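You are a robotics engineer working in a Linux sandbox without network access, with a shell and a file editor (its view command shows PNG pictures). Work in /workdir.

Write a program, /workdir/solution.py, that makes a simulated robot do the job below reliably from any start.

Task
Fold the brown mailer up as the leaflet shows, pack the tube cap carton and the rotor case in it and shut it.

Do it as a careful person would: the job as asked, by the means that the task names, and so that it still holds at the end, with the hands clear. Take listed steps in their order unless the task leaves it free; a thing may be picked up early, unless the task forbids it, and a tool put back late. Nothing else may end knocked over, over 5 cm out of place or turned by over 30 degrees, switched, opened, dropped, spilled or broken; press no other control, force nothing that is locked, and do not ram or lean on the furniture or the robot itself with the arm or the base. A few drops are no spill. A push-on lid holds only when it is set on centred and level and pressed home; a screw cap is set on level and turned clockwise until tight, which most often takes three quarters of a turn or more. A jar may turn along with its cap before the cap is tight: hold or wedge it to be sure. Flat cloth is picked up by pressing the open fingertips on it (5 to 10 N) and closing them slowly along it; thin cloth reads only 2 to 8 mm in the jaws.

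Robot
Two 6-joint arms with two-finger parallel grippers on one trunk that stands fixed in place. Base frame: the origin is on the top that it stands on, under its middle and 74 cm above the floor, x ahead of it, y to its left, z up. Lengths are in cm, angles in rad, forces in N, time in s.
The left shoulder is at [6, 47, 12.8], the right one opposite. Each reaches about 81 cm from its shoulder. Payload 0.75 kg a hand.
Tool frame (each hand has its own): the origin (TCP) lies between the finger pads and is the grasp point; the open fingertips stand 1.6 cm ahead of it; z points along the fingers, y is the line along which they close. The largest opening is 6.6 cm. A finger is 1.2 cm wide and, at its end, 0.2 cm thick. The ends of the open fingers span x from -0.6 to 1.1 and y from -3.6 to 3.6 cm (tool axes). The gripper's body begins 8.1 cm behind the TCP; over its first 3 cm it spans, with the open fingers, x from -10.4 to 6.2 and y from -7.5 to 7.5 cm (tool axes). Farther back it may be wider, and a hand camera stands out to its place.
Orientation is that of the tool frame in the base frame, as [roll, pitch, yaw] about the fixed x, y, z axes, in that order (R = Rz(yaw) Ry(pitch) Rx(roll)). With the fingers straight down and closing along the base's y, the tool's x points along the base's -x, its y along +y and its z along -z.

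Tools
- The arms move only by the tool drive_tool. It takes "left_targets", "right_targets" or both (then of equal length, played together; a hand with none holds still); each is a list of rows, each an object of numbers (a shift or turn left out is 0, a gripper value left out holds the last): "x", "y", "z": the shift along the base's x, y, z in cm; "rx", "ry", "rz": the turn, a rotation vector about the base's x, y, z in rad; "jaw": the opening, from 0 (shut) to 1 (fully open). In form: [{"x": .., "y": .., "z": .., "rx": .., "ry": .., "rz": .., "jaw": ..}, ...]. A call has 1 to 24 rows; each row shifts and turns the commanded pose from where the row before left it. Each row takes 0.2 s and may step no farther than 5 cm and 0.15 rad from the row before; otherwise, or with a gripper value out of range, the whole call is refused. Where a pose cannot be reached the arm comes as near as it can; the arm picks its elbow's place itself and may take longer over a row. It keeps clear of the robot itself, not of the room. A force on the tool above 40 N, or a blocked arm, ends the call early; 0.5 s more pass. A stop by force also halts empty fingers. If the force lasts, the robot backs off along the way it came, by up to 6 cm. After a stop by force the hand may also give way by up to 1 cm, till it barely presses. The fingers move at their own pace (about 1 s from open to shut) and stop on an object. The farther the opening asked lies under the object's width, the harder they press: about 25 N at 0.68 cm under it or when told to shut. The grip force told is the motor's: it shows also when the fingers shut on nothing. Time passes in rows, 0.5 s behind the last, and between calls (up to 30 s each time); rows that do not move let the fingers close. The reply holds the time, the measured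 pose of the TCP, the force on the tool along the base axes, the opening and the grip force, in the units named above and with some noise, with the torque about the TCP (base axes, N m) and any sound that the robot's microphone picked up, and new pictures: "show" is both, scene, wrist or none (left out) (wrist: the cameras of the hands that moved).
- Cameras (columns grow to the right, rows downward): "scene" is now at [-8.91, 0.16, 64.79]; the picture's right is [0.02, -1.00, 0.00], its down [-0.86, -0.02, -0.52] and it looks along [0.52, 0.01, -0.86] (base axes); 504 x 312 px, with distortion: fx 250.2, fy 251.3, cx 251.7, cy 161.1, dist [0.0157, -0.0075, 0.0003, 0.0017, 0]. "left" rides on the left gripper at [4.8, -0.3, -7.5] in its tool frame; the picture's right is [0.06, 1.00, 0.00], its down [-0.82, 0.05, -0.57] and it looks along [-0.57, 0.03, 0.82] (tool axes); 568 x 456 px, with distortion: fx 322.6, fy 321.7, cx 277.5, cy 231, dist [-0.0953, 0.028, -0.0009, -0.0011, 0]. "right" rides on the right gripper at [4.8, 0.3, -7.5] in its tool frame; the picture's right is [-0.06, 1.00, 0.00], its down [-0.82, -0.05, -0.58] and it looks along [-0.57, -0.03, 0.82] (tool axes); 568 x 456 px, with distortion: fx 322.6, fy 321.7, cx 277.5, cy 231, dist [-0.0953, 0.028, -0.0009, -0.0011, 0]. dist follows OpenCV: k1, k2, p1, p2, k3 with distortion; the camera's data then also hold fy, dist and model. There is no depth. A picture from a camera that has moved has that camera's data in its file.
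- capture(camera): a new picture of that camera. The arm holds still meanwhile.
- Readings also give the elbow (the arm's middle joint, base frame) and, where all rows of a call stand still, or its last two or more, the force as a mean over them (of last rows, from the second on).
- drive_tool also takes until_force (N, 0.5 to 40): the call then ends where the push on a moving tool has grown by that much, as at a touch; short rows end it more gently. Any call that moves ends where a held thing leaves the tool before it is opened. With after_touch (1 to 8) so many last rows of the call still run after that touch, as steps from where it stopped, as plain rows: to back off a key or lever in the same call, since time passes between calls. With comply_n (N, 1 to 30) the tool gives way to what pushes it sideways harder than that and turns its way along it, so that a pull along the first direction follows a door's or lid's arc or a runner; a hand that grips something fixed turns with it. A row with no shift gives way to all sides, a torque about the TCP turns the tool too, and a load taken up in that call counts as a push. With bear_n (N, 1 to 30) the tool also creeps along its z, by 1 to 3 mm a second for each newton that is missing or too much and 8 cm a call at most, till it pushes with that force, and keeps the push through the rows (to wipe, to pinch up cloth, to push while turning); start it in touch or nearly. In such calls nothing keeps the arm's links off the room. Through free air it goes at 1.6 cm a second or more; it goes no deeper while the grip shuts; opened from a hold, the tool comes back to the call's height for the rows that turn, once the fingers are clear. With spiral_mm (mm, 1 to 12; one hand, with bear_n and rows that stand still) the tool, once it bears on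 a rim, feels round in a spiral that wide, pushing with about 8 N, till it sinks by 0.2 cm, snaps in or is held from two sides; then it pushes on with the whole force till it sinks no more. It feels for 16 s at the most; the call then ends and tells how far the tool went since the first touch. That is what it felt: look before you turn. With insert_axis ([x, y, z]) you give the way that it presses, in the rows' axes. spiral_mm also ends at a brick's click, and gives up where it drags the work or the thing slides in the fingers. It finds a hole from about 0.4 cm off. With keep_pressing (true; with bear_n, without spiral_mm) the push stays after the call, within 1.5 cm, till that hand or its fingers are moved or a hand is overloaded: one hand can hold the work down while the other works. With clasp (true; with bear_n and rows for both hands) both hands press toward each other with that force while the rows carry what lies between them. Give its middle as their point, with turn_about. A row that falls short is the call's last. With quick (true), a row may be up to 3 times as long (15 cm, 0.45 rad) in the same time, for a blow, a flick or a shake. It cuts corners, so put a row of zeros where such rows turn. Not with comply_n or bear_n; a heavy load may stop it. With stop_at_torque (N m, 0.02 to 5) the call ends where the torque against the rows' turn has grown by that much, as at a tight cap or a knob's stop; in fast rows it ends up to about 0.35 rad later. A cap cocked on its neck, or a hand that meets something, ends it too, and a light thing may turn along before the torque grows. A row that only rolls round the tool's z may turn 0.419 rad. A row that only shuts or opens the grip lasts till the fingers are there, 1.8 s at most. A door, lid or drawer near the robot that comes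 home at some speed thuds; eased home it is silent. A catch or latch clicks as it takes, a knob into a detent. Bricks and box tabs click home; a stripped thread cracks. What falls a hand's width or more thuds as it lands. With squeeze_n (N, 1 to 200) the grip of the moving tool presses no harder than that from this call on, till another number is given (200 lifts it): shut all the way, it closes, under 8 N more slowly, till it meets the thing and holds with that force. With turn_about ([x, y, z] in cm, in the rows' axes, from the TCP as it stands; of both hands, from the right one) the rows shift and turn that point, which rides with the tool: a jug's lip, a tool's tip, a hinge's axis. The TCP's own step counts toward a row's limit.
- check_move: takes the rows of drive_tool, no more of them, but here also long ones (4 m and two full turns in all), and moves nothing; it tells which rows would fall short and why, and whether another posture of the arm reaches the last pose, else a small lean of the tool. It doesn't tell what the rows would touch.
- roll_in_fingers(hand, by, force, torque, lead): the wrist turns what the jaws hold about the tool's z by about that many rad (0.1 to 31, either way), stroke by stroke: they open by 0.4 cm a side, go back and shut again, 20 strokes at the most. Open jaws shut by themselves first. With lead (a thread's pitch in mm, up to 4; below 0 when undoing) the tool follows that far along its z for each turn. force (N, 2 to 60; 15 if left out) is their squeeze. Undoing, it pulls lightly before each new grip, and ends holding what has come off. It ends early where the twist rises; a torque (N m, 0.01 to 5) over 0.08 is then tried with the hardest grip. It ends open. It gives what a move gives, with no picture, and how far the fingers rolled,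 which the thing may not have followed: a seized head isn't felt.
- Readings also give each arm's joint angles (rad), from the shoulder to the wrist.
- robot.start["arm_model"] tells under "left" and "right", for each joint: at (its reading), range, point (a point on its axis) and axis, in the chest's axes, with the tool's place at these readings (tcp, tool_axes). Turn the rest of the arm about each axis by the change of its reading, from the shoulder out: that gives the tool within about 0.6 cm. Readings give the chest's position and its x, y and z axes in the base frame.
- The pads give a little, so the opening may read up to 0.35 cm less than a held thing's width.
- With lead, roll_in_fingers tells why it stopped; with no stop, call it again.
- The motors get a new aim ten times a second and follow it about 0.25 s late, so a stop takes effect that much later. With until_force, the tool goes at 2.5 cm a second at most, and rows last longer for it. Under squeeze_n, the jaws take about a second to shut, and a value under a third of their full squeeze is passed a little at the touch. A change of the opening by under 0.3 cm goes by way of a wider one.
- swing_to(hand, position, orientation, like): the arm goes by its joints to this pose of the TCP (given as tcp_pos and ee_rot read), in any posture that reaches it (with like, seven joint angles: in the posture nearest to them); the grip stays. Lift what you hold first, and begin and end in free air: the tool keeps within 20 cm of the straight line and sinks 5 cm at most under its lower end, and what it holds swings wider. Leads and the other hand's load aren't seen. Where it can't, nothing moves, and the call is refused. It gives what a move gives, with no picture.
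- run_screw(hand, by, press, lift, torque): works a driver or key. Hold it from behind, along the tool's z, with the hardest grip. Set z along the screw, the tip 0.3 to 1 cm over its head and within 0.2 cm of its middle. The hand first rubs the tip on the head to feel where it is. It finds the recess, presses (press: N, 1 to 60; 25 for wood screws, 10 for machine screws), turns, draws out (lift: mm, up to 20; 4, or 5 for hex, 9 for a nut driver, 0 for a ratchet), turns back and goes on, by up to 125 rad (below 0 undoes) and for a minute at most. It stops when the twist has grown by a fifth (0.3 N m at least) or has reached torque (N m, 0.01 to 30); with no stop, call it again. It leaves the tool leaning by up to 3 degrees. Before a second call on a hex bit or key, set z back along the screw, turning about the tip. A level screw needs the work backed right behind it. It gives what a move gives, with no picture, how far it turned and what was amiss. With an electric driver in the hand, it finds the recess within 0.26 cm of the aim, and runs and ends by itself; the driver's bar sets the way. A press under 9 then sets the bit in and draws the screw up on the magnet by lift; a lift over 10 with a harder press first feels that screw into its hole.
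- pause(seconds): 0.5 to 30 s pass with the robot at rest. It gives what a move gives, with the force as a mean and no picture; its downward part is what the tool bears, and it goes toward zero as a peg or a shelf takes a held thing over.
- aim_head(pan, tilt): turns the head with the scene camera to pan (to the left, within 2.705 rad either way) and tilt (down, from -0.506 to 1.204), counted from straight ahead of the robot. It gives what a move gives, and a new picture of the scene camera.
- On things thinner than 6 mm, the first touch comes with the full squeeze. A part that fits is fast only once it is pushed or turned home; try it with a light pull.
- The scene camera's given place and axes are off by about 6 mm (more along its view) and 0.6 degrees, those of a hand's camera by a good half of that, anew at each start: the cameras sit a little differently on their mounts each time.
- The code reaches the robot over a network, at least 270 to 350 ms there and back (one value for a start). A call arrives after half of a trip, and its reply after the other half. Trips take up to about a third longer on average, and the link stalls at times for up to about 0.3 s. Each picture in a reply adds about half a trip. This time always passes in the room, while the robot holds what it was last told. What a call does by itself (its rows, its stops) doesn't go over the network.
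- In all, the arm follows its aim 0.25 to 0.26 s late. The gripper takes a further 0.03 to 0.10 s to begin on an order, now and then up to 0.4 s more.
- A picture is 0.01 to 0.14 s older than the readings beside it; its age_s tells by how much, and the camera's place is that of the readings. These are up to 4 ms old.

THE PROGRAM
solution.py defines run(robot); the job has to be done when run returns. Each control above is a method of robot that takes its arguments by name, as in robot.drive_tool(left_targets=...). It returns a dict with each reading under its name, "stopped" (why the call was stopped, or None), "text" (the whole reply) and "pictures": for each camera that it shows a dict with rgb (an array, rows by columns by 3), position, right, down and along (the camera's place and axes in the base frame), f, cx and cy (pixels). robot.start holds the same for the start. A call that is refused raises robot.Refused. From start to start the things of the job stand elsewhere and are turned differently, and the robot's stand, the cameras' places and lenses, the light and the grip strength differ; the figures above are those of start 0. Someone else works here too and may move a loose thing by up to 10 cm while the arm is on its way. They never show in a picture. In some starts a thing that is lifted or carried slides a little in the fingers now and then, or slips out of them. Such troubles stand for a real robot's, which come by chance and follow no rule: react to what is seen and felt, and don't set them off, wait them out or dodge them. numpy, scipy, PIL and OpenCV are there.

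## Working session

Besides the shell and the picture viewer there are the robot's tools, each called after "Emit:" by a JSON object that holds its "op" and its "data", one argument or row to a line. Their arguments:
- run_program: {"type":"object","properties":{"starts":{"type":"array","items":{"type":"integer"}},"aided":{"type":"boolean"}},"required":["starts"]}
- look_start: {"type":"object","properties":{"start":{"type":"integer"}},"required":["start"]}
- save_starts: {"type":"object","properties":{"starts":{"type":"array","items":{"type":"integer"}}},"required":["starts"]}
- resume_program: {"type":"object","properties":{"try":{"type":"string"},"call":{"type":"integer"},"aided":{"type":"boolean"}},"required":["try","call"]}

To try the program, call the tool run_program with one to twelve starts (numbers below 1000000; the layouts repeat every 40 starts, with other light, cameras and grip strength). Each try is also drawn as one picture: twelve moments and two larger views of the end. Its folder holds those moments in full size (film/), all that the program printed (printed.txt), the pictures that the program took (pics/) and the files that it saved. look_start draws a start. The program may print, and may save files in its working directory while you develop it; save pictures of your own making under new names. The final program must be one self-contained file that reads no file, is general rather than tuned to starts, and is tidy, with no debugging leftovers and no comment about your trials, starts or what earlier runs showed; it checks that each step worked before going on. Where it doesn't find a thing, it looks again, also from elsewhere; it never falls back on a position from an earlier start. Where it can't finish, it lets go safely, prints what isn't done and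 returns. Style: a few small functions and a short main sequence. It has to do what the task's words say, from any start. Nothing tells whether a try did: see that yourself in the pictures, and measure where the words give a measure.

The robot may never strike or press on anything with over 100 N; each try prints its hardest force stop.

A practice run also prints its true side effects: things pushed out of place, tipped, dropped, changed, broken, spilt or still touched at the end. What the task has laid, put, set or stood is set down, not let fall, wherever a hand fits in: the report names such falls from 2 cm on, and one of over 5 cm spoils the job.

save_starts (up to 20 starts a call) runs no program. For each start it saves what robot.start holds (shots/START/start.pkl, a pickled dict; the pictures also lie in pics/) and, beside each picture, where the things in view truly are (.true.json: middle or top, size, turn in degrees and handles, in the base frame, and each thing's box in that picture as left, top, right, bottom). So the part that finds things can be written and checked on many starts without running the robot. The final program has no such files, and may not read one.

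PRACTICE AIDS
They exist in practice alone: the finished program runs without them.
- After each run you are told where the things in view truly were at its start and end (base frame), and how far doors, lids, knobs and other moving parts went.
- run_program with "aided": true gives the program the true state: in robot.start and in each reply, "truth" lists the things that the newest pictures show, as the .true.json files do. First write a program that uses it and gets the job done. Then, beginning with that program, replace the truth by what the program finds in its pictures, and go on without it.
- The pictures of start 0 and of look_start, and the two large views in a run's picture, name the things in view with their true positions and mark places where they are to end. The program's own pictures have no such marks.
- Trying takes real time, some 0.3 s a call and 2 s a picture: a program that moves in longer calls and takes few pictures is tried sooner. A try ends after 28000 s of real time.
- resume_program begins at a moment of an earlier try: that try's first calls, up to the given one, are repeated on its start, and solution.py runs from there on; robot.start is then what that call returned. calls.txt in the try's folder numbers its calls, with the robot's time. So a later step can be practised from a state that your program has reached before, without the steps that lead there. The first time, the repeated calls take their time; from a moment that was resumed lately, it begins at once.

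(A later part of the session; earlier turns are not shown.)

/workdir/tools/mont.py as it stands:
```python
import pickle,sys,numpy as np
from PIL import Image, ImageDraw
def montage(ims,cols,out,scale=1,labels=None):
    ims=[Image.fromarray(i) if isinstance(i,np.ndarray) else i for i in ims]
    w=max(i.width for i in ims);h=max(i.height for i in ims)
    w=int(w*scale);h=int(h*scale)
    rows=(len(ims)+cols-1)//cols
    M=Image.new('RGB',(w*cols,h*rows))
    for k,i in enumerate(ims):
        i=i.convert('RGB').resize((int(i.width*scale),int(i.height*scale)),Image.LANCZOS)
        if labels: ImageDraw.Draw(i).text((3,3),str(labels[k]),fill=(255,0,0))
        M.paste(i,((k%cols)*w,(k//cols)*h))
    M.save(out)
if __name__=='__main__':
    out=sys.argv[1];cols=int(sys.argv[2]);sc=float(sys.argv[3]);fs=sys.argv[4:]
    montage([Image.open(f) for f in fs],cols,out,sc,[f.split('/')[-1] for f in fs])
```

View /workdir/v/a.png

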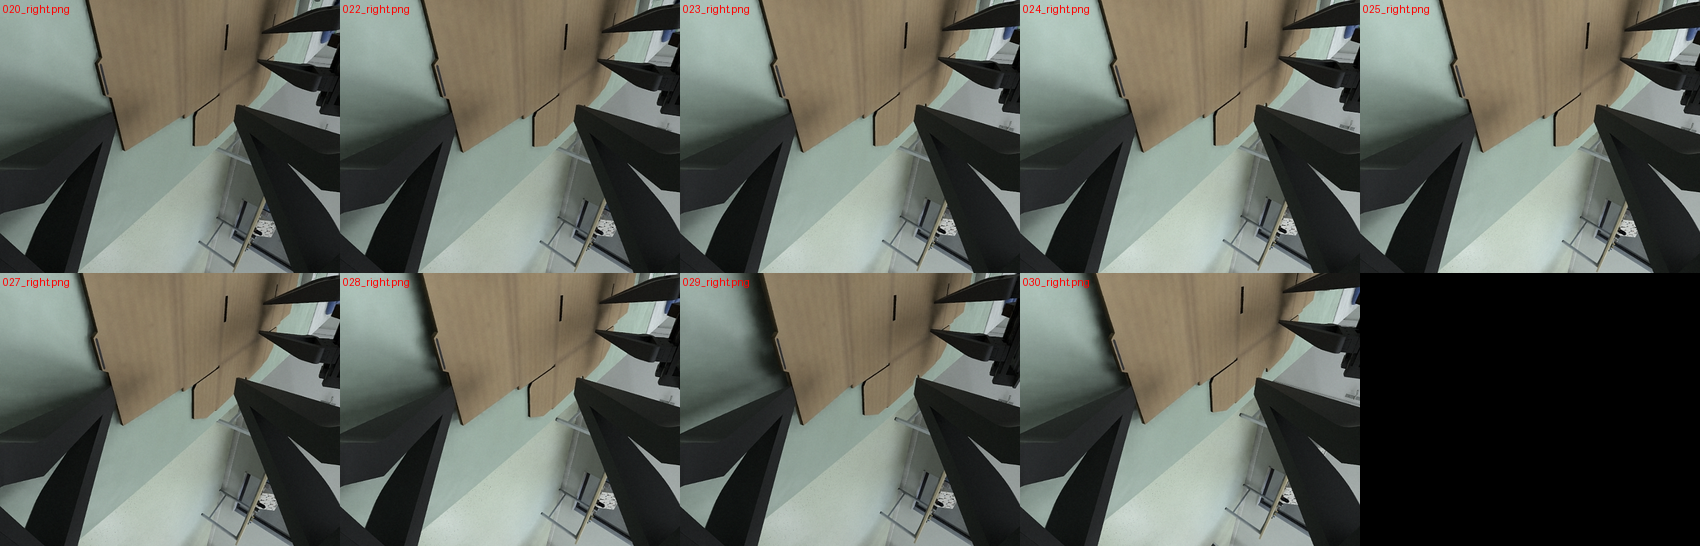

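```bash
cd /workdir && ls && ls tools runs && cat tools/kin.py && cat tools/base1.py
```

```text
pics
runs
shots
solution.py
start0
tools
v
runs:
002_start1
004_start23
005_start28
006_start28
007_start28
008_start1
009_start10
009_start37
010_start10
010_start37
011_start37
012_start37

tools:
base0.py
base1.py
calib.py
flat.py
ident.py
ident2.py
ident3.py
kin.py
last.sh
mont.py
outline.py
tab.py
vis0.py
SIDE={'left':-1,'right':1}
LIMITS=np.array([[-3.05,3.05],[-1.81,1.22],[0.035,3.1],[-3.05,3.05],[-1.83,2.19],[-3.05,3.05]])
TOOL=np.array([[0,0,1],[0,1,0],[-1,0,0.]])
HAND=19.97
def rx(a): c,s=np.cos(a),np.sin(a); return np.array([[1,0,0],[0,c,-s],[0,s,c]])
def ry(a): c,s=np.cos(a),np.sin(a); return np.array([[c,0,s],[0,1,0],[-s,0,c]])
def rz(a): c,s=np.cos(a),np.sin(a); return np.array([[c,-s,0],[s,c,0],[0,0,1]])
def chain(h,q):
    s=SIDE[h]; S=np.array([6,-47*s,12.8])
    A=rz(s*q[0]); B=A@ry(q[1]); E=S+B@[6,0,30]; C=B@ry(q[2]-np.pi/2); W=E+C@[30,0,0]
    D=C@rx(s*q[3]); F=D@ry(q[4]); G=F@rx(s*q[5]); P=W+F@[HAND,0,0]
    return P,G@TOOL,np.array([S,S,E,W,W,W]),np.array([[0,0,s],A[:,1],A[:,1],s*C[:,0],D[:,1],s*F[:,0]])
def fk(h,q): return chain(h,q)[:2]
def jac(h,q,p=None):
    P,R,pts,ax=chain(h,q)
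    return np.vstack([np.cross(ax,(P if p is None else p)-pts).T,ax.T])
def iks(h,p,R):
    s=SIDE[h]; w=np.array(p)-HAND*R[:,2]-[6,-47*s,12.8]
    r=np.hypot(w[0],w[1]); d=np.linalg.norm(w); L=np.hypot(6,30)
    if d>L+30-0.3: return []
    el=np.arctan2(w[2],r); a=np.arccos((L*L+d*d-900)/(2*L*d)); b=np.arccos((900+d*d-L*L)/(60*d))
    q2=np.pi/2-el-a-np.arctan2(6,30); q3=np.pi/2-q2-(el-b); az=np.arctan2(w[1],w[0])
    M=(rz(az)@ry(q2+q3-np.pi/2)).T@R@TOOL.T
    out=[]
    for k in (1,-1):
        q5=k*np.arccos(np.clip(M[0,0],-1,1))
        q=np.array([s*az,q2,q3,s*np.arctan2(k*M[1,0],-k*M[2,0]),q5,s*np.arctan2(k*M[0,1],k*M[0,2])])
        if np.all(q>=LIMITS[:,0]) and np.all(q<=LIMITS[:,1]): out.append(q)
    return out
def ik(h,p,R,near):
    c=iks(h,p,R)
    return min(c,key=lambda q:np.abs(q-near).sum()) if c else None
def joints(r,h): return np.delete(np.array(r[h+'_joint angles'],float),2)
import numpy as np, pickle, time, re
from scipy.spatial.transform import Rotation as Rot
np.set_printoptions(precision=2,suppress=True,linewidth=200)
LOG=open('log.txt','w')
def log(*a): print(*a,file=LOG,flush=True)
def unit(v):
    v=np.array(v,float); return v/np.linalg.norm(v)
def frame(z,y=None,x=None):
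    z=unit(z)
    if y is not None:
        x=unit(np.cross(y,z))
    else:
        x=np.array(x,float); x=unit(x-z*(x@z))
    return np.column_stack([x,np.cross(z,x),z])
DOWN=frame([0,0,-1],y=[0,1,0])
def rot(ax,deg): return Rot.from_rotvec(unit(ax)*np.radians(deg)).as_matrix()
def rv(R): return Rot.from_matrix(R).as_rotvec()
def extra(r):
    return ' | '.join(l for l in r['text'].split('\n') if not re.match(r'(t:|left_|right_|chest|head pan|left joints|right joints|stops so far)',l))
def tr(r,n=0):
    T={t['name'].replace('brown mailer','').strip() or 'base':t for t in r['truth']}
    m=T.get('base')
    s=f"base {m['centre']} yaw {m['yaw']} tilt {m['tilt']} " if m else ''
    log(f'  TRUTH#{n}',s,' '.join(''.join(w[0] for w in k.split())+f"={t['now']:.0f}" for k,t in sorted(T.items()) if 'now' in t and abs(t['now'])>0.5))
    return T
def mailer(r):
    m=[t for t in r['truth'] if t['name']=='brown mailer'][0]
    R=rot([0,0,1],m['yaw']-90); c=np.array(m['centre'])*[1,1,0]
    return c,R
SIDE={'left':-1,'right':1}
LIMITS=np.array([[-3.05,3.05],[-1.81,1.22],[0.035,3.1],[-3.05,3.05],[-1.83,2.19],[-3.05,3.05]])
TOOL=np.array([[0,0,1],[0,1,0],[-1,0,0.]])
HAND=19.97
def rx(a): c,s=np.cos(a),np.sin(a); return np.array([[1,0,0],[0,c,-s],[0,s,c]])
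def ry(a): c,s=np.cos(a),np.sin(a); return np.array([[c,0,s],[0,1,0],[-s,0,c]])
def rz(a): c,s=np.cos(a),np.sin(a); return np.array([[c,-s,0],[s,c,0],[0,0,1]])
def chain(h,q):
    s=SIDE[h]; S=np.array([6,-47*s,12.8])
    A=rz(s*q[0]); B=A@ry(q[1]); E=S+B@[6,0,30]; C=B@ry(q[2]-np.pi/2); W=E+C@[30,0,0]
    D=C@rx(s*q[3]); F=D@ry(q[4]); G=F@rx(s*q[5]); P=W+F@[HAND,0,0]
    return P,G@TOOL,np.array([S,S,E,W,W,W]),np.array([[0,0,s],A[:,1],A[:,1],s*C[:,0],D[:,1],s*F[:,0]])
def fk(h,q): return chain(h,q)[:2]
def jac(h,q,p=None):
    P,R,pts,ax=chain(h,q)
    return np.vstack([np.cross(ax,(P if p is None else p)-pts).T,ax.T])
def iks(h,p,R):
    s=SIDE[h]; w=np.array(p)-HAND*R[:,2]-[6,-47*s,12.8]
    r=np.hypot(w[0],w[1]); d=np.linalg.norm(w); L=np.hypot(6,30)
    if d>L+30-0.3: return []
    el=np.arctan2(w[2],r); a=np.arccos((L*L+d*d-900)/(2*L*d)); b=np.arccos((900+d*d-L*L)/(60*d))
    q2=np.pi/2-el-a-np.arctan2(6,30); q3=np.pi/2-q2-(el-b); az=np.arctan2(w[1],w[0])
    M=(rz(az)@ry(q2+q3-np.pi/2)).T@R@TOOL.T
    out=[]
    for k in (1,-1):
        q5=k*np.arccos(np.clip(M[0,0],-1,1))
        q=np.array([s*az,q2,q3,s*np.arctan2(k*M[1,0],-k*M[2,0]),q5,s*np.arctan2(k*M[0,1],k*M[0,2])])
        if np.all(q>=LIMITS[:,0]) and np.all(q<=LIMITS[:,1]): out.append(q)
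    return out
def ik(h,p,R,near):
    c=iks(h,p,R)
    return min(c,key=lambda q:np.abs(q-near).sum()) if c else None
def joints(r,h): return np.delete(np.array(r[h+'_joint angles'],float),2)
def gravity(h,q):
    P,R,pts,ax=chain(h,q);W=pts[3]
    def t(p): return -np.cross(ax,p-pts)[:,2]/100
    return 6.63*t(pts[2])*[1,1,0,0,0,0]+12*t(W)*[1,1,1,0,0,0]+t(W+91*R[:,2]-7.85*R[:,0])-t(W)
def lead(h,q,way):
    g=gravity(h,q)
    return (-g*[0,2.66,2.44,7.56,2.52,0]+way*([1.67,3.45,7.8,2.49,3.11,2.71]+abs(g)*[0,1.45,0,0,0,0]))/1000
class Bot:
    def __init__(s,robot,dq=None):
        s.r=robot; s.last=robot.start; s.n=0
        s.dq=dq or {h:np.zeros(6) for h in SIDE}
        s.cmd={};s.q={};s.way={h:np.zeros(6) for h in SIDE}
    def read(s,h):
        return np.array(s.last[h+'_tcp_pos'],float),Rot.from_euler('xyz',s.last[h+'_ee_rot']).as_matrix()
    def qnow(s,h):
        q=joints(s.last,h);p,R=s.read(h)
        for i in range(2):
            P,Q=fk(h,q);J=jac(h,q)*np.array([1,1,1,20,20,20])[:,None]
            q=q+np.linalg.solve(J.T@J+np.eye(6),J.T@np.r_[p-P,20*rv(R@Q.T)])
        return q+s.dq[h]
    def pose(s,h): return fk(h,s.qnow(h))
    def aim(s,h): return fk(h,s.q[h])
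    def swing(s,h,p,R):
        q=ik(h,p,R,np.array([1,0,1.5,0,1,0]))
        P,Q=fk(h,q-s.dq[h])
        s.last=s.r.swing_to(hand=h,position=list(map(float,P)),orientation=list(map(float,Rot.from_matrix(Q).as_euler('xyz'))),like=list(map(float,np.insert(q,2,0))))
        s.cmd[h]=(P,Q);s.q[h]=q
    def line(s,h,q,p,R,tip,step):
        p0,R0=fk(h,q); R=R0 if R is None else R
        a=p0+R0@tip; w=rv(R@R0.T)
        n=max(1,int(np.ceil(np.linalg.norm(p-a)/step)),int(np.ceil(np.linalg.norm(w)/0.1)));out=[]
        for k in range(1,n+1):
            Rk=Rot.from_rotvec(w*k/n).as_matrix()@R0
            q1=ik(h,a+(p-a)*k/n-Rk@tip,Rk,q)
            if q1 is None or abs(q1-q).max()>0.8: raise RuntimeError(f'unreachable {h} {p} {q} {q1}')
            q=q1;out.append(q)
        return out
    def go(s,h,*poses,tip=(0,0,0),step=2.5,**kw):
        qs=[s.q[h]];tip=np.array(tip,float)
        for p,R in poses: qs+=s.line(h,qs[-1],np.array(p,float),R,tip,step)
        return s.play({h:qs[1:]},tip=tip,**kw)
    def jgo(s,h,p,R,tip=(0,0,0),near=None,**kw):
        q0=s.q[h];q=ik(h,np.array(p)-R@np.array(tip,float),R,q0 if near is None else near)
        if q is None: raise RuntimeError(f'unreachable {h} {p}')
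        n=60;F=[fk(h,q0+(q-q0)*k/n) for k in range(n+1)]
        n=int(np.ceil(n*max(max(np.linalg.norm(b[0]-a[0])/3.2,np.linalg.norm(rv(b[1]@a[1].T))/.11) for a,b in zip(F,F[1:]))))
        return s.play({h:[q0+(q-q0)*k/n for k in range(1,n+1)]},tip=np.array(tip,float),**kw)
    def play(s,paths,jaw=None,tail=1,tip=np.zeros(3),show=None,**kw):
        n=max(len(v) for v in paths.values())+tail;rows={};states={}
        for h,qs in paths.items():
            qs=list(qs)+[qs[-1]]*(n-len(qs));q0=s.q[h];way=s.way[h];p0,R0=s.cmd[h];rows[h]=[];states[h]=[]
            for q in qs:
                way=np.clip(way+(q-q0)/0.002,-1,1);q0=q
                p,R=fk(h,q-s.dq[h]+lead(h,q,way));d=p-p0;w=rv(R@R0.T)
                k=min(1,4.95/(np.linalg.norm(d)+1e-9),0.149/(np.linalg.norm(w)+1e-9))
                p0,R0=p0+k*d,Rot.from_rotvec(k*w).as_matrix()@R0
                rows[h].append(dict(zip(('x','y','z','rx','ry','rz'),map(float,k*np.r_[d,w]))));states[h].append((q,way,(p0,R0)))
            if jaw is not None: rows[h][0]['jaw']=jaw
        msg=''
        for i in range(0,n,24):
            if show and i+24>=n: kw['show']=show
            s.last=s.r.drive_tool(**{h+'_targets':rows[h][i:i+24] for h in rows},**kw)
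            msg+=extra(s.last)
            if s.last['stopped'] or 'short' in msg:
                for h in paths: s.cmd[h]=s.read(h);s.q[h]=s.qnow(h);s.way[h]=np.zeros(6)
                break
            for h in paths: s.q[h],s.way[h],s.cmd[h]=states[h][min(i+24,n)-1]
        for h in paths:
            p,R=s.pose(h);q,Q=fk(h,paths[h][-1]);p=p+R@tip;q=q+Q@tip
            if hasattr(s,'M'): p=s.M.T@(p-s.c);q=s.M.T@(q-s.c)
            log(f"{s.last['t']:.0f} {h[0]} to",q,'err',p-q,'F',s.last[h+'_contact_force'],'w',s.last[h+'_grip_width'],msg[:200])
        if s.last.get('pictures'): s.keep(s.last)
        return s.last
    def jaw(s,h,v,n=5,**kw): return s.play({h:[s.q[h]]},jaw=v,tail=n,**kw)
    def keep(s,r):
        s.n+=1
        pickle.dump((r,{h:s.qnow(h) for h in SIDE}),open(f'snap{s.n:02d}.pkl','wb'))
        if 'truth' in r: tr(r,s.n)
    def snap(s,cam):
        r=s.r.capture(camera=cam); s.keep(r)
        return r
KP=np.array([215,265,227,30,37,30.])
def press(b,h,F,tip=(0,0,1.6),n=4,**kw):
    q=b.qnow(h);p,R=fk(h,q)
    dq=jac(h,q,p+R@np.array(tip,float))[:3].T@np.array(F,float)/100/KP
    return b.play({h:[q+dq*k/n for k in range(1,n+1)]},tip=np.array(tip,float),**kw)
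DQ37={'left':np.radians([0.63,0.74,-0.48,-2.33,0.12,1.02]),'right':np.radians([0.85,0.48,-0.06,-2.71,-0.32,0.26])}
```

```bash
cd /workdir && sed -n '/^def run/,$p' solution.py; cat tools/last.sh; cat tools/vis0.py tools/flat.py tools/calib.py; ls start0 start0/pics; ls shots/37 shots/37/pics
```

```text
def run(robot):
    b=Bot(robot,DQ37)
    c,M=mailer(robot.start); b.c,b.M=c,M
    W=lambda p:c+M@np.array(p,float)
    b.swing('left',[25,30,20],DOWN);b.swing('right',[25,-30,20],DOWN)
    Rl=M@frame([0,-0.3,-1],y=[1,0,0]); tipc=[0,0,1.6]
    b.jgo('left',W([2.5,2,8]),Rl,tipc,jaw=0.5)
    for z in (1,0.7,0.5,0.3): b.go('left',(W([2.5,2,z]),Rl),tip=tipc,step=1)
    press(b,'left',[0,0,-18])
    a=np.radians(40)
    Rr=M@frame([0,np.cos(a),-np.sin(a)],y=[0,np.sin(a),np.cos(a)])
    tip=np.array([0.0,-3.5,1.6])
    b.jgo('right',W([2.5,-24,7]),Rr,tip)
    b.go('right',(W([2.5,-24,1]),Rr),tip=tip,step=1)
    for i,z in enumerate((0.5,0.3,0.15,0.0,-0.1)):
        b.go('right',(W([2.5,-23.5+0.5*i,z]),Rr),tip=tip,step=.3)
    for v in (-20.8,-20.4,-20.1,-19.8):
        b.go('right',(W([2.5,v,0]),Rr),tip=tip,step=.2,show='wrist')
    for z in (0.3,0.6,1,1.5):
        b.go('right',(W([2.5,-19.8,z]),Rr),tip=tip,step=.2,show='wrist')
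    b.go('right',(W([2.5,-18,1.5]),Rr),tip=tip,step=.2,show='wrist')
#!/bin/bash
# usage: last.sh [glob] [cols] [scale]
d=$(ls -d /workdir/runs/* | tail -1); echo $d; cut -c1-330 $d/log.txt | tail -${N:-60}
if [ -n "$1" ]; then cd $d/pics; python3 /workdir/tools/mont.py /workdir/v/a.png ${2:-4} ${3:-0.7} $(ls $1 | grep -v ^000 | tail -${K:-16}); fi
import numpy as np, cv2, pickle
from scipy.spatial.transform import Rotation as Rot
from scipy.optimize import least_squares
np.set_printoptions(precision=2,suppress=True,linewidth=200)
def Rz(d): return Rot.from_euler('z',d,degrees=True).as_matrix()
def camof(p):
    return np.array(p['position'],float),Rot.from_matrix(np.column_stack([p['right'],p['down'],p['along']])).as_matrix()
def proj(p,C,R,X):
    Y=(np.asarray(X,float)-C)@R
    x,y=Y[...,0]/Y[...,2],Y[...,1]/Y[...,2]
    k1,k2,p1,p2,k3=p['dist']; r2=x*x+y*y; g=1+k1*r2+k2*r2*r2
    return np.stack([p['f']*(x*g+2*p1*x*y+p2*(r2+2*x*x))+p['cx'],p['fy']*(y*g+p1*(r2+2*y*y)+2*p2*x*y)+p['cy']],-1)
def rectify(p,C,R,u0,u1,v0,v1,s,z=0.3):
    # rows: u decreasing downward ; cols: v decreasing rightward
    U,V=np.meshgrid(np.arange(u1,u0,-1/s),np.arange(v1,v0,-1/s),indexing='ij')
    q=proj(p,C,R,np.stack([U,V,U*0+z],-1)).astype(np.float32)
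    return cv2.remap(p['rgb'],q[...,0],q[...,1],cv2.INTER_CUBIC)
def grid(im,u1,v1,s):
    im=im.copy()
    for u in range(int(u1),-40,-1):
        r=int(round((u1-u)*s))
        if r<im.shape[0]:
            cv2.putText(im,str(u),(0,r+4),0,0.4,(0,0,255),1)
            for v in range(int(v1),-40,-1):
                c=int(round((v1-v)*s))
                if c<im.shape[1]:
                    cv2.circle(im,(c,r),1,(0,0,255),-1)
                    if u==int(u1): cv2.putText(im,str(v),(c-8,12),0,0.4,(0,0,255),1)
    return im
import sys;sys.path.insert(0,'/workdir/tools')
from vis0 import *
from scipy.ndimage import map_coordinates, gaussian_filter1d
HALF=np.array([(11,1.05),(11,8.0),(10.8,8.05),(10.65,10.2),(9.2,12.7),(5.7,12.7),(5.35,12.35),(5.2,12.35),(5.2,14.25),(4.85,14.25),(4.55,20.5),(0.9,20.5),(0.9,20.7),(-.9,20.7),(-.9,20.5),(-4.55,20.5),(-4.85,14.25),(-5.2,14.25),(-5.2,12.35),(-5.35,12.35),(-5.7,12.7),(-9.2,12.7),(-10.65,10.2),(-10.8,8.05),(-11.3,7.6),(-11.9,9.0),(-12.9,10.3),(-14.2,11.3),(-15.7,12.1),(-18.6,12.1),(-20.4,7.4),(-21.1,7.3),(-21.1,6.9),(-24.6,6.85),(-25.8,6.2),(-26.3,5.0),(-26.3,0)])
def samples(half,ds=0.5):
    P=[];N=[];I=[]
    for s in (1,-1):
        for i,(a,b) in enumerate(zip(half[:-1]*[1,s],half[1:]*[1,s])):
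            L=np.linalg.norm(b-a)
            if L<1.2: continue
            t=(b-a)/L
            for d in np.arange(0.35,L-0.3,ds):
                P.append([*(a+t*d),0.3]);N.append([s*t[1],-s*t[0],0]);I.append((i,d/L))
    return np.array(P),np.array(N),np.array(I)
def measure(p,C,R,P,N,rng):
    g=p["rgb"].astype(np.float32); lum=g.mean(2); rr=(g[...,0]/(g[...,1]+1))[lum>70]; th=np.percentile(rr,[10,90]).mean(); f=g[...,0]-th*g[...,1]; H,W=f.shape
    T=np.cross(N,[0,0,1]);q=proj(p,C,R,P);t=proj(p,C,R,P+T*.1)-q;t/=np.linalg.norm(t,axis=1)[:,None]
    n=t[:,::-1]*[1,-1];n*=np.sign(((proj(p,C,R,P+N*.1)-q)*n).sum(1))[:,None]
    d=np.arange(-rng-5,rng+5.01,0.5)
    X=q[:,None,None]+d[None,:,None,None]*n[:,None,None]+np.arange(-2,3)[None,None,:,None]*t[:,None,None]
    ok=(X[...,0].min((1,2))>0)&(X[...,1].min((1,2))>0)&(X[...,0].max((1,2))<W-1)&(X[...,1].max((1,2))<H-1)&(((P-C)@R)[:,2]>3)
    F=map_coordinates(f,[X[...,1],X[...,0]],order=1).mean(2);Lm=map_coordinates(lum,[X[...,1],X[...,0]],order=1).mean(2)
    G=-gaussian_filter1d(F,2,axis=1,order=1,mode='nearest');k=G[:,10:-10].argmax(1)+10;i=np.arange(len(k))
    a,b,c=G[i,k-1],G[i,k],G[i,k+1];off=d[k]+0.5*np.clip(0.5*(a-c)/(a-2*b+c-1e-9),-1,1)
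    ok&=(F[i,k-8]>0.04*Lm[i,k-8])&(F[i,k+10]<-0.02*Lm[i,k+10])&(Lm[i,k+10]>0.55*Lm[i,k-8])&(k>10)&(k<len(d)-11)
    return ok,q+off[:,None]*n,n
def fitflat(p,C0,R0,tcp,half=HALF,rngs=(40,25,12,6,4,3)):
    P,N,I=samples(half);x=np.zeros(6)
    def pose(x):
        D=Rot.from_rotvec(x[3:]).as_matrix();return tcp+x[:3]+D@(C0-tcp),D@R0
    for rng in rngs:
        C,R=pose(x)
        Pz=P.copy();facing=((C-P)*N).sum(1)>0;Pz[facing,2]=0.15
        ok,Q,n=measure(p,C,R,Pz,N,rng)
        f=lambda x:np.r_[((proj(p,*pose(x),Pz[ok])-Q[ok])*n[ok]).sum(1),x[:3]*.3,x[3:]*3]
        s=least_squares(f,x,loss='cauchy',f_scale=max(rng/6,0.6));x=s.x
    cov=np.linalg.inv(s.jac.T@s.jac)
    return x,pose(x),(Pz[ok],N[ok],I[ok],Q[ok],n[ok]),np.median(abs(s.fun[:-6])) if ok.any() else 9,np.sqrt(np.diag(cov))
if __name__=='__main__':
  exec(open('/workdir/tools/kin.py').read())
  out=[]
  for run in ('009_start37','009_start10'):
    st,data=pickle.load(open(f'/workdir/runs/{run}/data.pkl','rb'))
    T={t['name']:t for t in st['truth']};c=np.array(T['brown mailer']['centre'])*[1,1,0];M=Rz(T['brown mailer']['yaw']-90)
    for h,cmd,r in data:
        if not r.get('pictures'): continue
        p=r['pictures'][h];C,R=camof(p);tcp=M.T@(np.array(r[h+'_tcp_pos'])-c)
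        x,ps,obs,med,sd=fitflat(p,M.T@(C-c),M.T@R,tcp)
        Rt=Rot.from_euler('xyz',r[h+'_ee_rot']).as_matrix()
        print(h[0],len(obs[0]),f'{med:.2f}',M@x[:3],np.degrees(M@x[3:]).round(1),'tool',np.degrees(Rt.T@M@x[3:]).round(1),joints(r,h).round(1),sd[:3].max().round(2))
        out.append((run,h,r,c,M,x,ps,obs,med,sd))
  pickle.dump(out,open('/workdir/v/flat.pkl','wb'))
import sys;sys.path.insert(0,'/workdir/tools')
from flat import *
exec(open('/workdir/tools/kin.py').read())
out=pickle.load(open('/workdir/v/flat.pkl','rb'))
def grav(h,q):
    P,R,pts,ax=chain(h,q)
    ms=[((pts[1]+pts[2])/2,0.8,2),((pts[2]+pts[3])/2,0.8,3),(P-12*R[:,2]-1.5*R[:,0],0.9,6)]
    t=np.zeros(6)
    for p,m,n in ms: t[:n]+=np.cross(ax,(p-pts)/100)[:n,2]*-9.81*m
    return t
for run in ('009_start37','009_start10'):
  for h in SIDE:
    D=[o for o in out if o[0]==run and o[1]==h and len(o[7][0])>40]
    pre=[]
    for _,_,r,c,M,x,ps,obs,med,sd in D:
        p=np.array(r[h+'_tcp_pos']);R=Rot.from_euler('xyz',r[h+'_ee_rot']).as_matrix();q=ik(h,p,R,joints(r,h))
        C,Rc=camof(r['pictures'][h]); pre.append((q,R.T@(C-p),R.T@Rc,grav(h,q)))
    mt=np.mean([a[1] for a in pre],0);mR=Rot.from_matrix([a[2] for a in pre]).mean().as_matrix()
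    for mode in (0,1):
      def cam(x,k):
        q,_,_,g=pre[k];p,R=fk(h,q+x[:6]+mode*x[15:21]*g)
        C=p+R@(mt+x[6:9]);Rc=R@Rot.from_rotvec(x[9:12]).as_matrix()@mR
        M=D[k][4]@rz(x[14]);return M.T@(C-D[k][3]-[x[12],x[13],0]),M.T@Rc
      def f(x):
        e=[((proj(d[2]['pictures'][h],*cam(x,k),d[7][0])-d[7][3])*d[7][4]).sum(1) for k,d in enumerate(D)]
        return np.r_[np.concatenate(e),x[:6]*30,x[6:9]*3,x[9:12]*100,x[12:14]*200,x[14]*1000,x[15:]*50]
      s=least_squares(f,np.zeros(21),loss='soft_l1');x=s.x
      E=[]
      for k,d in enumerate(D):
        C,R=cam(x,k);C1,R1=d[6];t=mR.T@(np.array([0,0,1.6])-mt)
        if d[9][:3].max()<0.15:E.append(C+R@t-C1-R1@t)
      print(run,h,len(D),mode,'px',np.median(abs(s.fun)).round(2),'dq',np.degrees(x[:6]),'mount',x[6:9],np.degrees(x[9:12]),'g',np.degrees(x[15:]),'tip sd',np.sqrt(np.mean(np.square(E),0)))
start0:
pics

start0/pics:
000_left.json
000_left.png
000_right.json
000_right.png
000_scene.json
000_scene.png
shots/37:
pics
start.pkl

shots/37/pics:
000_left.json
000_left.png
000_left.true.json
000_right.json
000_right.png
000_right.true.json
000_scene.json
000_scene.png
000_scene.true.json
```

View /workdir/shots/37/pics/000_scene.png

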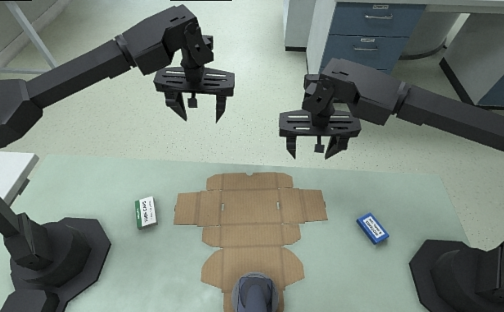

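View /workdir/runs/012_start37/film.png

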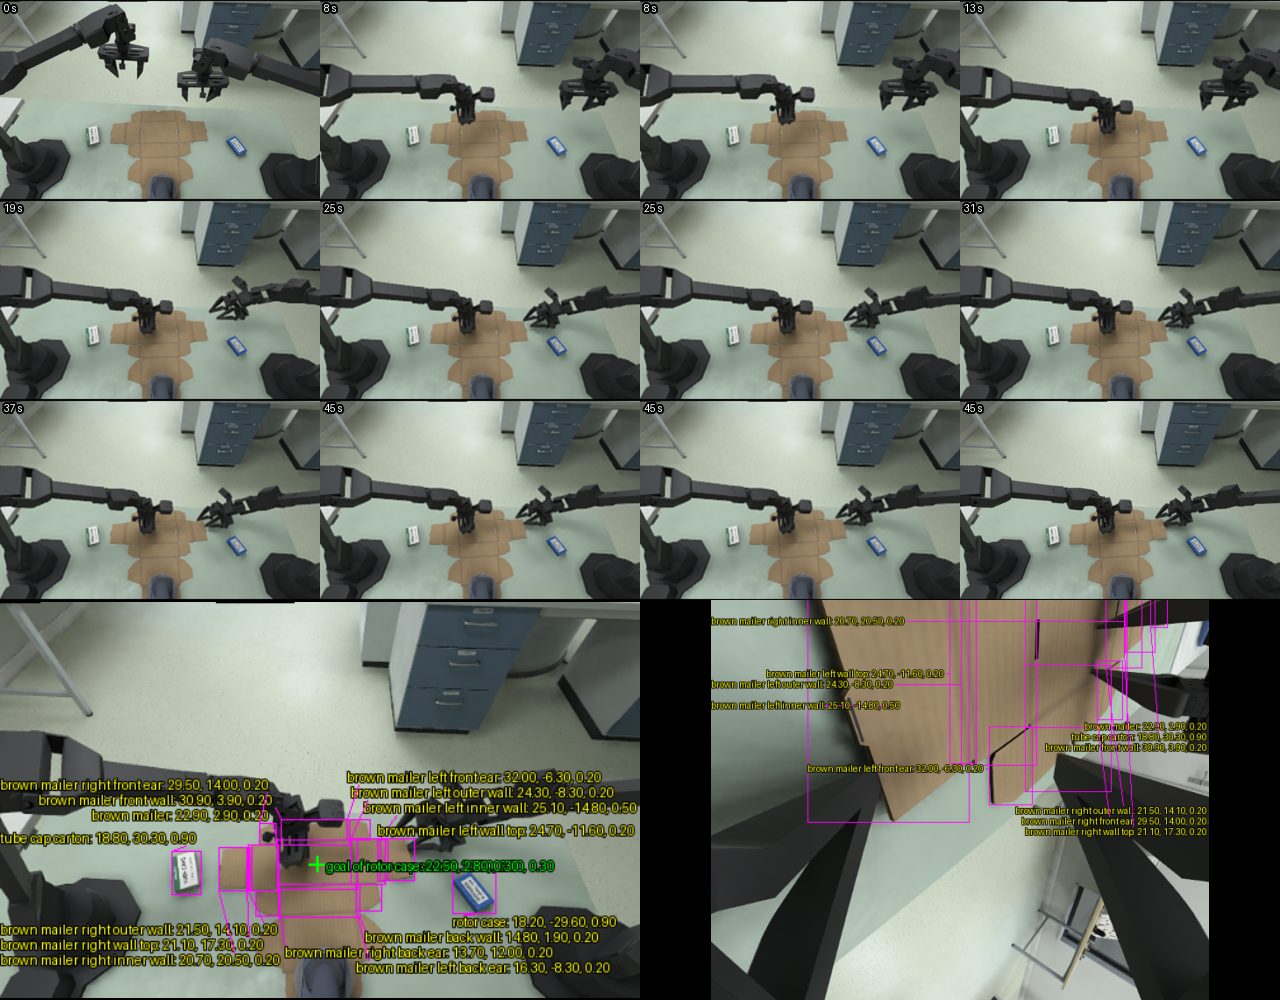

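```bash
cd /workdir && python3 -c "
import json;d=json.load(open('shots/37/pics/000_scene.true.json'))
for t in d: print(t)"; cat runs/012_start37/log.txt; ls runs/012_start37 runs/012_start37/film runs/004_start23/pics; ls v
```

```text
time_s
things
8 l to [2.5 2.  8. ] err [ 0.05 -0.01 -0.  ] F [-2.3, 5.1, -0.1] w 3.3 
10 l to [2.5 2.  1. ] err [-0.03 -0.02 -0.05] F [0.1, -0.4, 1.2] w 3.3 
11 l to [2.5 2.  0.7] err [-0.03 -0.06 -0.09] F [0.5, -0.5, 1.7] w 3.3 
13 l to [2.5 2.  0.5] err [-0.04 -0.07  0.06] F [0.3, 1.5, 6.9] w 3.3 
14 l to [2.5 2.  0.3] err [-0.02 -0.16  0.27] F [0.6, 1.1, 9.1] w 3.3 
16 l to [ 1.83  3.67 -1.72] err [ 0.62 -1.74  2.24] F [3.1, -5.6, 21.6] w 3.3 
19 r to [  2.5 -24.    7. ] err [-0.05  0.1   0.02] F [1.1, -0.5, 2.5] w 6.59 
22 r to [  2.5 -24.    1. ] err [-0.05 -0.06 -0.05] F [1.5, -0.2, 2.1] w 6.59 
23 r to [  2.5 -23.5   0.5] err [-0.08  0.01 -0.03] F [-3.4, -1.9, 1.7] w 6.59 
25 r to [  2.5 -23.    0.3] err [-0.03 -0.06  0.04] F [-3.0, -1.9, 0.9] w 6.59 
26 r to [  2.5  -22.5    0.15] err [-0.08 -0.04  0.03] F [-2.7, -2.8, 2.2] w 6.59 
27 r to [  2.5 -22.   -0. ] err [-0.02 -0.09  0.  ] F [-3.3, -2.4, 2.0] w 6.59 
29 r to [  2.5 -21.5  -0.1] err [ 0.17 -0.11  0.05] F [-3.1, -5.8, 3.4] w 6.59 
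31 r to [  2.5 -20.8   0. ] err [ 0.21 -0.17 -0.03] F [-2.5, -4.8, 2.1] w 6.59 
  TRUTH#1 base [22.7, 2.4, 0.2] yaw 95.0 tilt 0  
32 r to [  2.5 -20.4  -0. ] err [ 0.23 -0.41 -0.05] F [-4.4, -10.7, 7.2] w 6.59 
  TRUTH#2 base [22.7, 2.4, 0.2] yaw 95.0 tilt 0  
34 r to [  2.5 -20.1  -0. ] err [ 0.24 -0.67 -0.05] F [-7.6, -15.7, 12.0] w 6.59 
  TRUTH#3 base [22.7, 2.4, 0.2] yaw 95.0 tilt 0  
36 r to [  2.5 -19.8  -0. ] err [ 0.25 -0.93 -0.06] F [-8.8, -19.6, 14.9] w 6.59 
  TRUTH#4 base [22.7, 2.5, 0.2] yaw 95.0 tilt 0  
37 r to [  2.5 -19.8   0.3] err [ 0.29 -0.91 -0.33] F [-1.3, -8.8, -4.7] w 6.59 
  TRUTH#5 base [22.7, 2.5, 0.2] yaw 96.0 tilt 0  
39 r to [  2.5 -19.8   0.6] err [ 0.33 -0.87 -0.44] F [-0.3, -8.4, -4.3] w 6.59 
  TRUTH#6 base [22.7, 2.5, 0.2] yaw 96.0 tilt 0  low=1
40 r to [  2.5 -19.8   1. ] err [ 0.33 -0.84 -0.44] F [-1.0, -8.5, -4.6] w 6.59 
  TRUTH#7 base [22.7, 2.5, 0.2] yaw 96.0 tilt 0  liw=2 low=1 lwt=2
42 r to [  2.5 -19.8   1.5] err [ 0.35 -0.77 -0.31] F [-0.8, -7.2, -3.1] w 6.59 
  TRUTH#8 base [22.7, 2.5, 0.2] yaw 96.0 tilt 0  liw=5 low=1 lwt=5
45 r to [  2.5 -18.    1.5] err [ 1.09 -2.28 -0.88] F [-6.1, -24.4, 3.5] w 6.59 
  TRUTH#9 base [22.9, 2.9, 0.2] yaw 97.0 tilt 0  liw=4 lwt=2
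runs/004_start23/pics:
000_left.json
000_left.png
000_right.json
000_right.png
000_scene.json
000_scene.png
003_right.json
003_right.png
006_right.json
006_right.png
008_right.json
008_right.png
011_right.json
011_right.png
013_right.json
013_right.png
017_right.json
017_right.png
021_right.json
021_right.png
022_scene.json
022_scene.png

runs/012_start37:
calls.txt
film
film.png
log.txt
pics
printed.txt
snap01.pkl
snap02.pkl
snap03.pkl
snap04.pkl
snap05.pkl
snap06.pkl
snap07.pkl
snap08.pkl
snap09.pkl
solution.py

runs/012_start37/film:
00_0s.png
01_8s.png
02_8s.png
03_13s.png
04_19s.png
05_25s.png
06_25s.png
07_31s.png
08_37s.png
09_45s.png
10_45s.png
11_45s.png
a.png
b.png
flat.pkl
fric.pkl
m0.png
m12.png
```

View /workdir/runs/004_start23/pics/011_right.png

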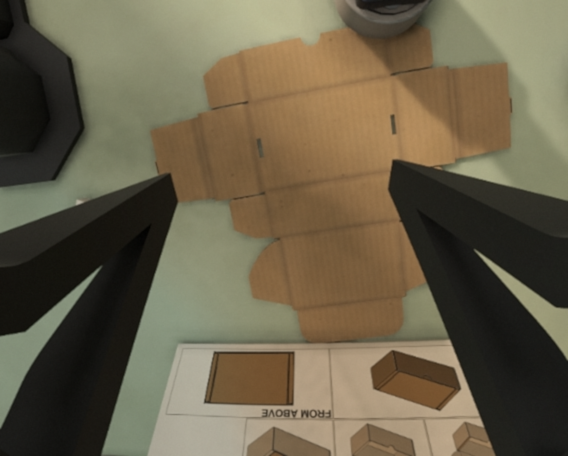

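```bash
cd /workdir && python3 -c "
import json;d=json.load(open('shots/37/pics/000_scene.true.json'))
for t in d['things']: print(t)"; python3 tools/mont.py v/a.png 4 0.8 runs/004_start23/pics/0{03,06,08,11,13,17,21}_right.png runs/004_start23/pics/022_scene.png
```

```text
{'name': 'brown mailer', 'centre': [22.7, 2.4, 0.2], 'size': [16.6, 10.3, 0.3], 'yaw': 95.0, 'tilt': 0, 'foot_top_z': [0.0, 0.3], 'box': [220, 189, 282, 226]}
{'name': 'tube cap carton', 'centre': [18.8, 30.3, 0.9], 'size': [8.0, 4.8, 1.8], 'yaw': 23.0, 'tilt': 0, 'foot_top_z': [0.0, 1.8], 'box': [135, 196, 158, 230]}
{'name': 'brown mailer inside', 'top': [22.3, 2.3, 0.3], 'size': [12.2, 7.6], 'yaw': 95.0}
{'name': 'rotor case', 'centre': [18.2, -29.6, 0.9], 'size': [7.2, 4.4, 1.8], 'yaw': 30.0, 'tilt': 0, 'foot_top_z': [0.0, 1.8], 'box': [356, 212, 390, 245]}
{'name': 'brown mailer left wall top', 'centre': [24.0, -12.2, 0.2], 'moves': 'turns', 'axis': [-1.0, -0.09, 0.0], 'pivot': [24.0, -11.8, 0.2], 'now': -0.0, 'shut_open': [90.0, 0.0], 'box': [299, 189, 306, 222]}
{'name': 'brown mailer left outer wall', 'centre': [23.7, -8.9, 0.2], 'moves': 'turns', 'axis': [-1.0, -0.09, 0.0], 'pivot': [23.5, -5.9, 0.2], 'now': -0.0, 'shut_open': [90.0, 0.0], 'box': [279, 188, 305, 224]}
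{'name': 'brown mailer left inner wall', 'centre': [24.3, -15.3, 0.2], 'handles': [[24.5, -17.5, 0.2]], 'moves': 'turns', 'axis': [-1.0, -0.09, 0.0], 'pivot': [24.1, -12.5, 0.2], 'now': -0.0, 'shut_open': [90.0, 0.0], 'box': [301, 189, 328, 222]}
{'name': 'brown mailer left front ear', 'centre': [31.6, -7.1, 0.2], 'handles': [[31.3, -8.8, 0.2]], 'moves': 'turns', 'axis': [-1.0, -0.09, 0.0], 'pivot': [31.6, -4.8, 0.2], 'now': -0.0, 'shut_open': [90.0, 0.0], 'box': [276, 173, 293, 188]}
{'name': 'brown mailer left back ear', 'centre': [15.7, -8.6, 0.2], 'handles': [[16.2, -10.2, 0.2]], 'moves': 'turns', 'axis': [-1.0, -0.09, 0.0], 'pivot': [15.3, -6.3, 0.2], 'now': 0.0, 'shut_open': [90.0, 0.0], 'box': [281, 224, 301, 245]}
{'name': 'brown mailer front wall', 'centre': [30.7, 3.1, 0.2], 'moves': 'turns', 'axis': [0.09, -1.0, 0.0], 'pivot': [27.8, 2.8, 0.2], 'now': 0.0, 'shut_open': [90.0, 0.0], 'box': [222, 172, 278, 191]}
{'name': 'brown mailer right front ear', 'centre': [29.7, 13.3, 0.2], 'handles': [[29.1, 15.0, 0.2]], 'moves': 'turns', 'axis': [1.0, 0.09, 0.0], 'pivot': [30.1, 11.1, 0.2], 'now': -0.0, 'shut_open': [90.0, 0.0], 'box': [206, 173, 223, 191]}
{'name': 'brown mailer back wall', 'centre': [14.6, 1.6, 0.2], 'moves': 'turns', 'axis': [-0.09, 1.0, 0.0], 'pivot': [17.6, 1.9, 0.2], 'now': -0.0, 'shut_open': [90.0, 0.0], 'box': [220, 223, 284, 248]}
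{'name': 'brown mailer right outer wall', 'centre': [21.7, 13.6, 0.2], 'moves': 'turns', 'axis': [1.0, 0.09, 0.0], 'pivot': [21.9, 10.7, 0.2], 'now': -0.0, 'shut_open': [90.0, 0.0], 'box': [197, 190, 221, 227]}
{'name': 'brown mailer right wall top', 'centre': [21.4, 16.9, 0.2], 'moves': 'turns', 'axis': [1.0, 0.09, 0.0], 'pivot': [21.4, 16.5, 0.2], 'now': -0.0, 'shut_open': [90.0, 0.0], 'box': [195, 192, 200, 225]}
{'name': 'brown mailer right inner wall', 'centre': [21.1, 20.1, 0.2], 'handles': [[20.9, 22.2, 0.2]], 'moves': 'turns', 'axis': [1.0, 0.09, 0.0], 'pivot': [21.3, 17.2, 0.2], 'now': -0.0, 'shut_open': [90.0, 0.0], 'box': [173, 192, 198, 225]}
{'name': 'brown mailer left lid wing', 'centre': [7.6, -8.4, 0.2], 'handles': [[6.7, -10.5, 0.2]], 'moves': 'turns', 'axis': [-1.0, -0.09, 0.0], 'pivot': [7.5, -6.3, 0.2], 'now': 0.0, 'shut_open': [90.0, 0.0], 'box': [280, 247, 305, 287]}
```

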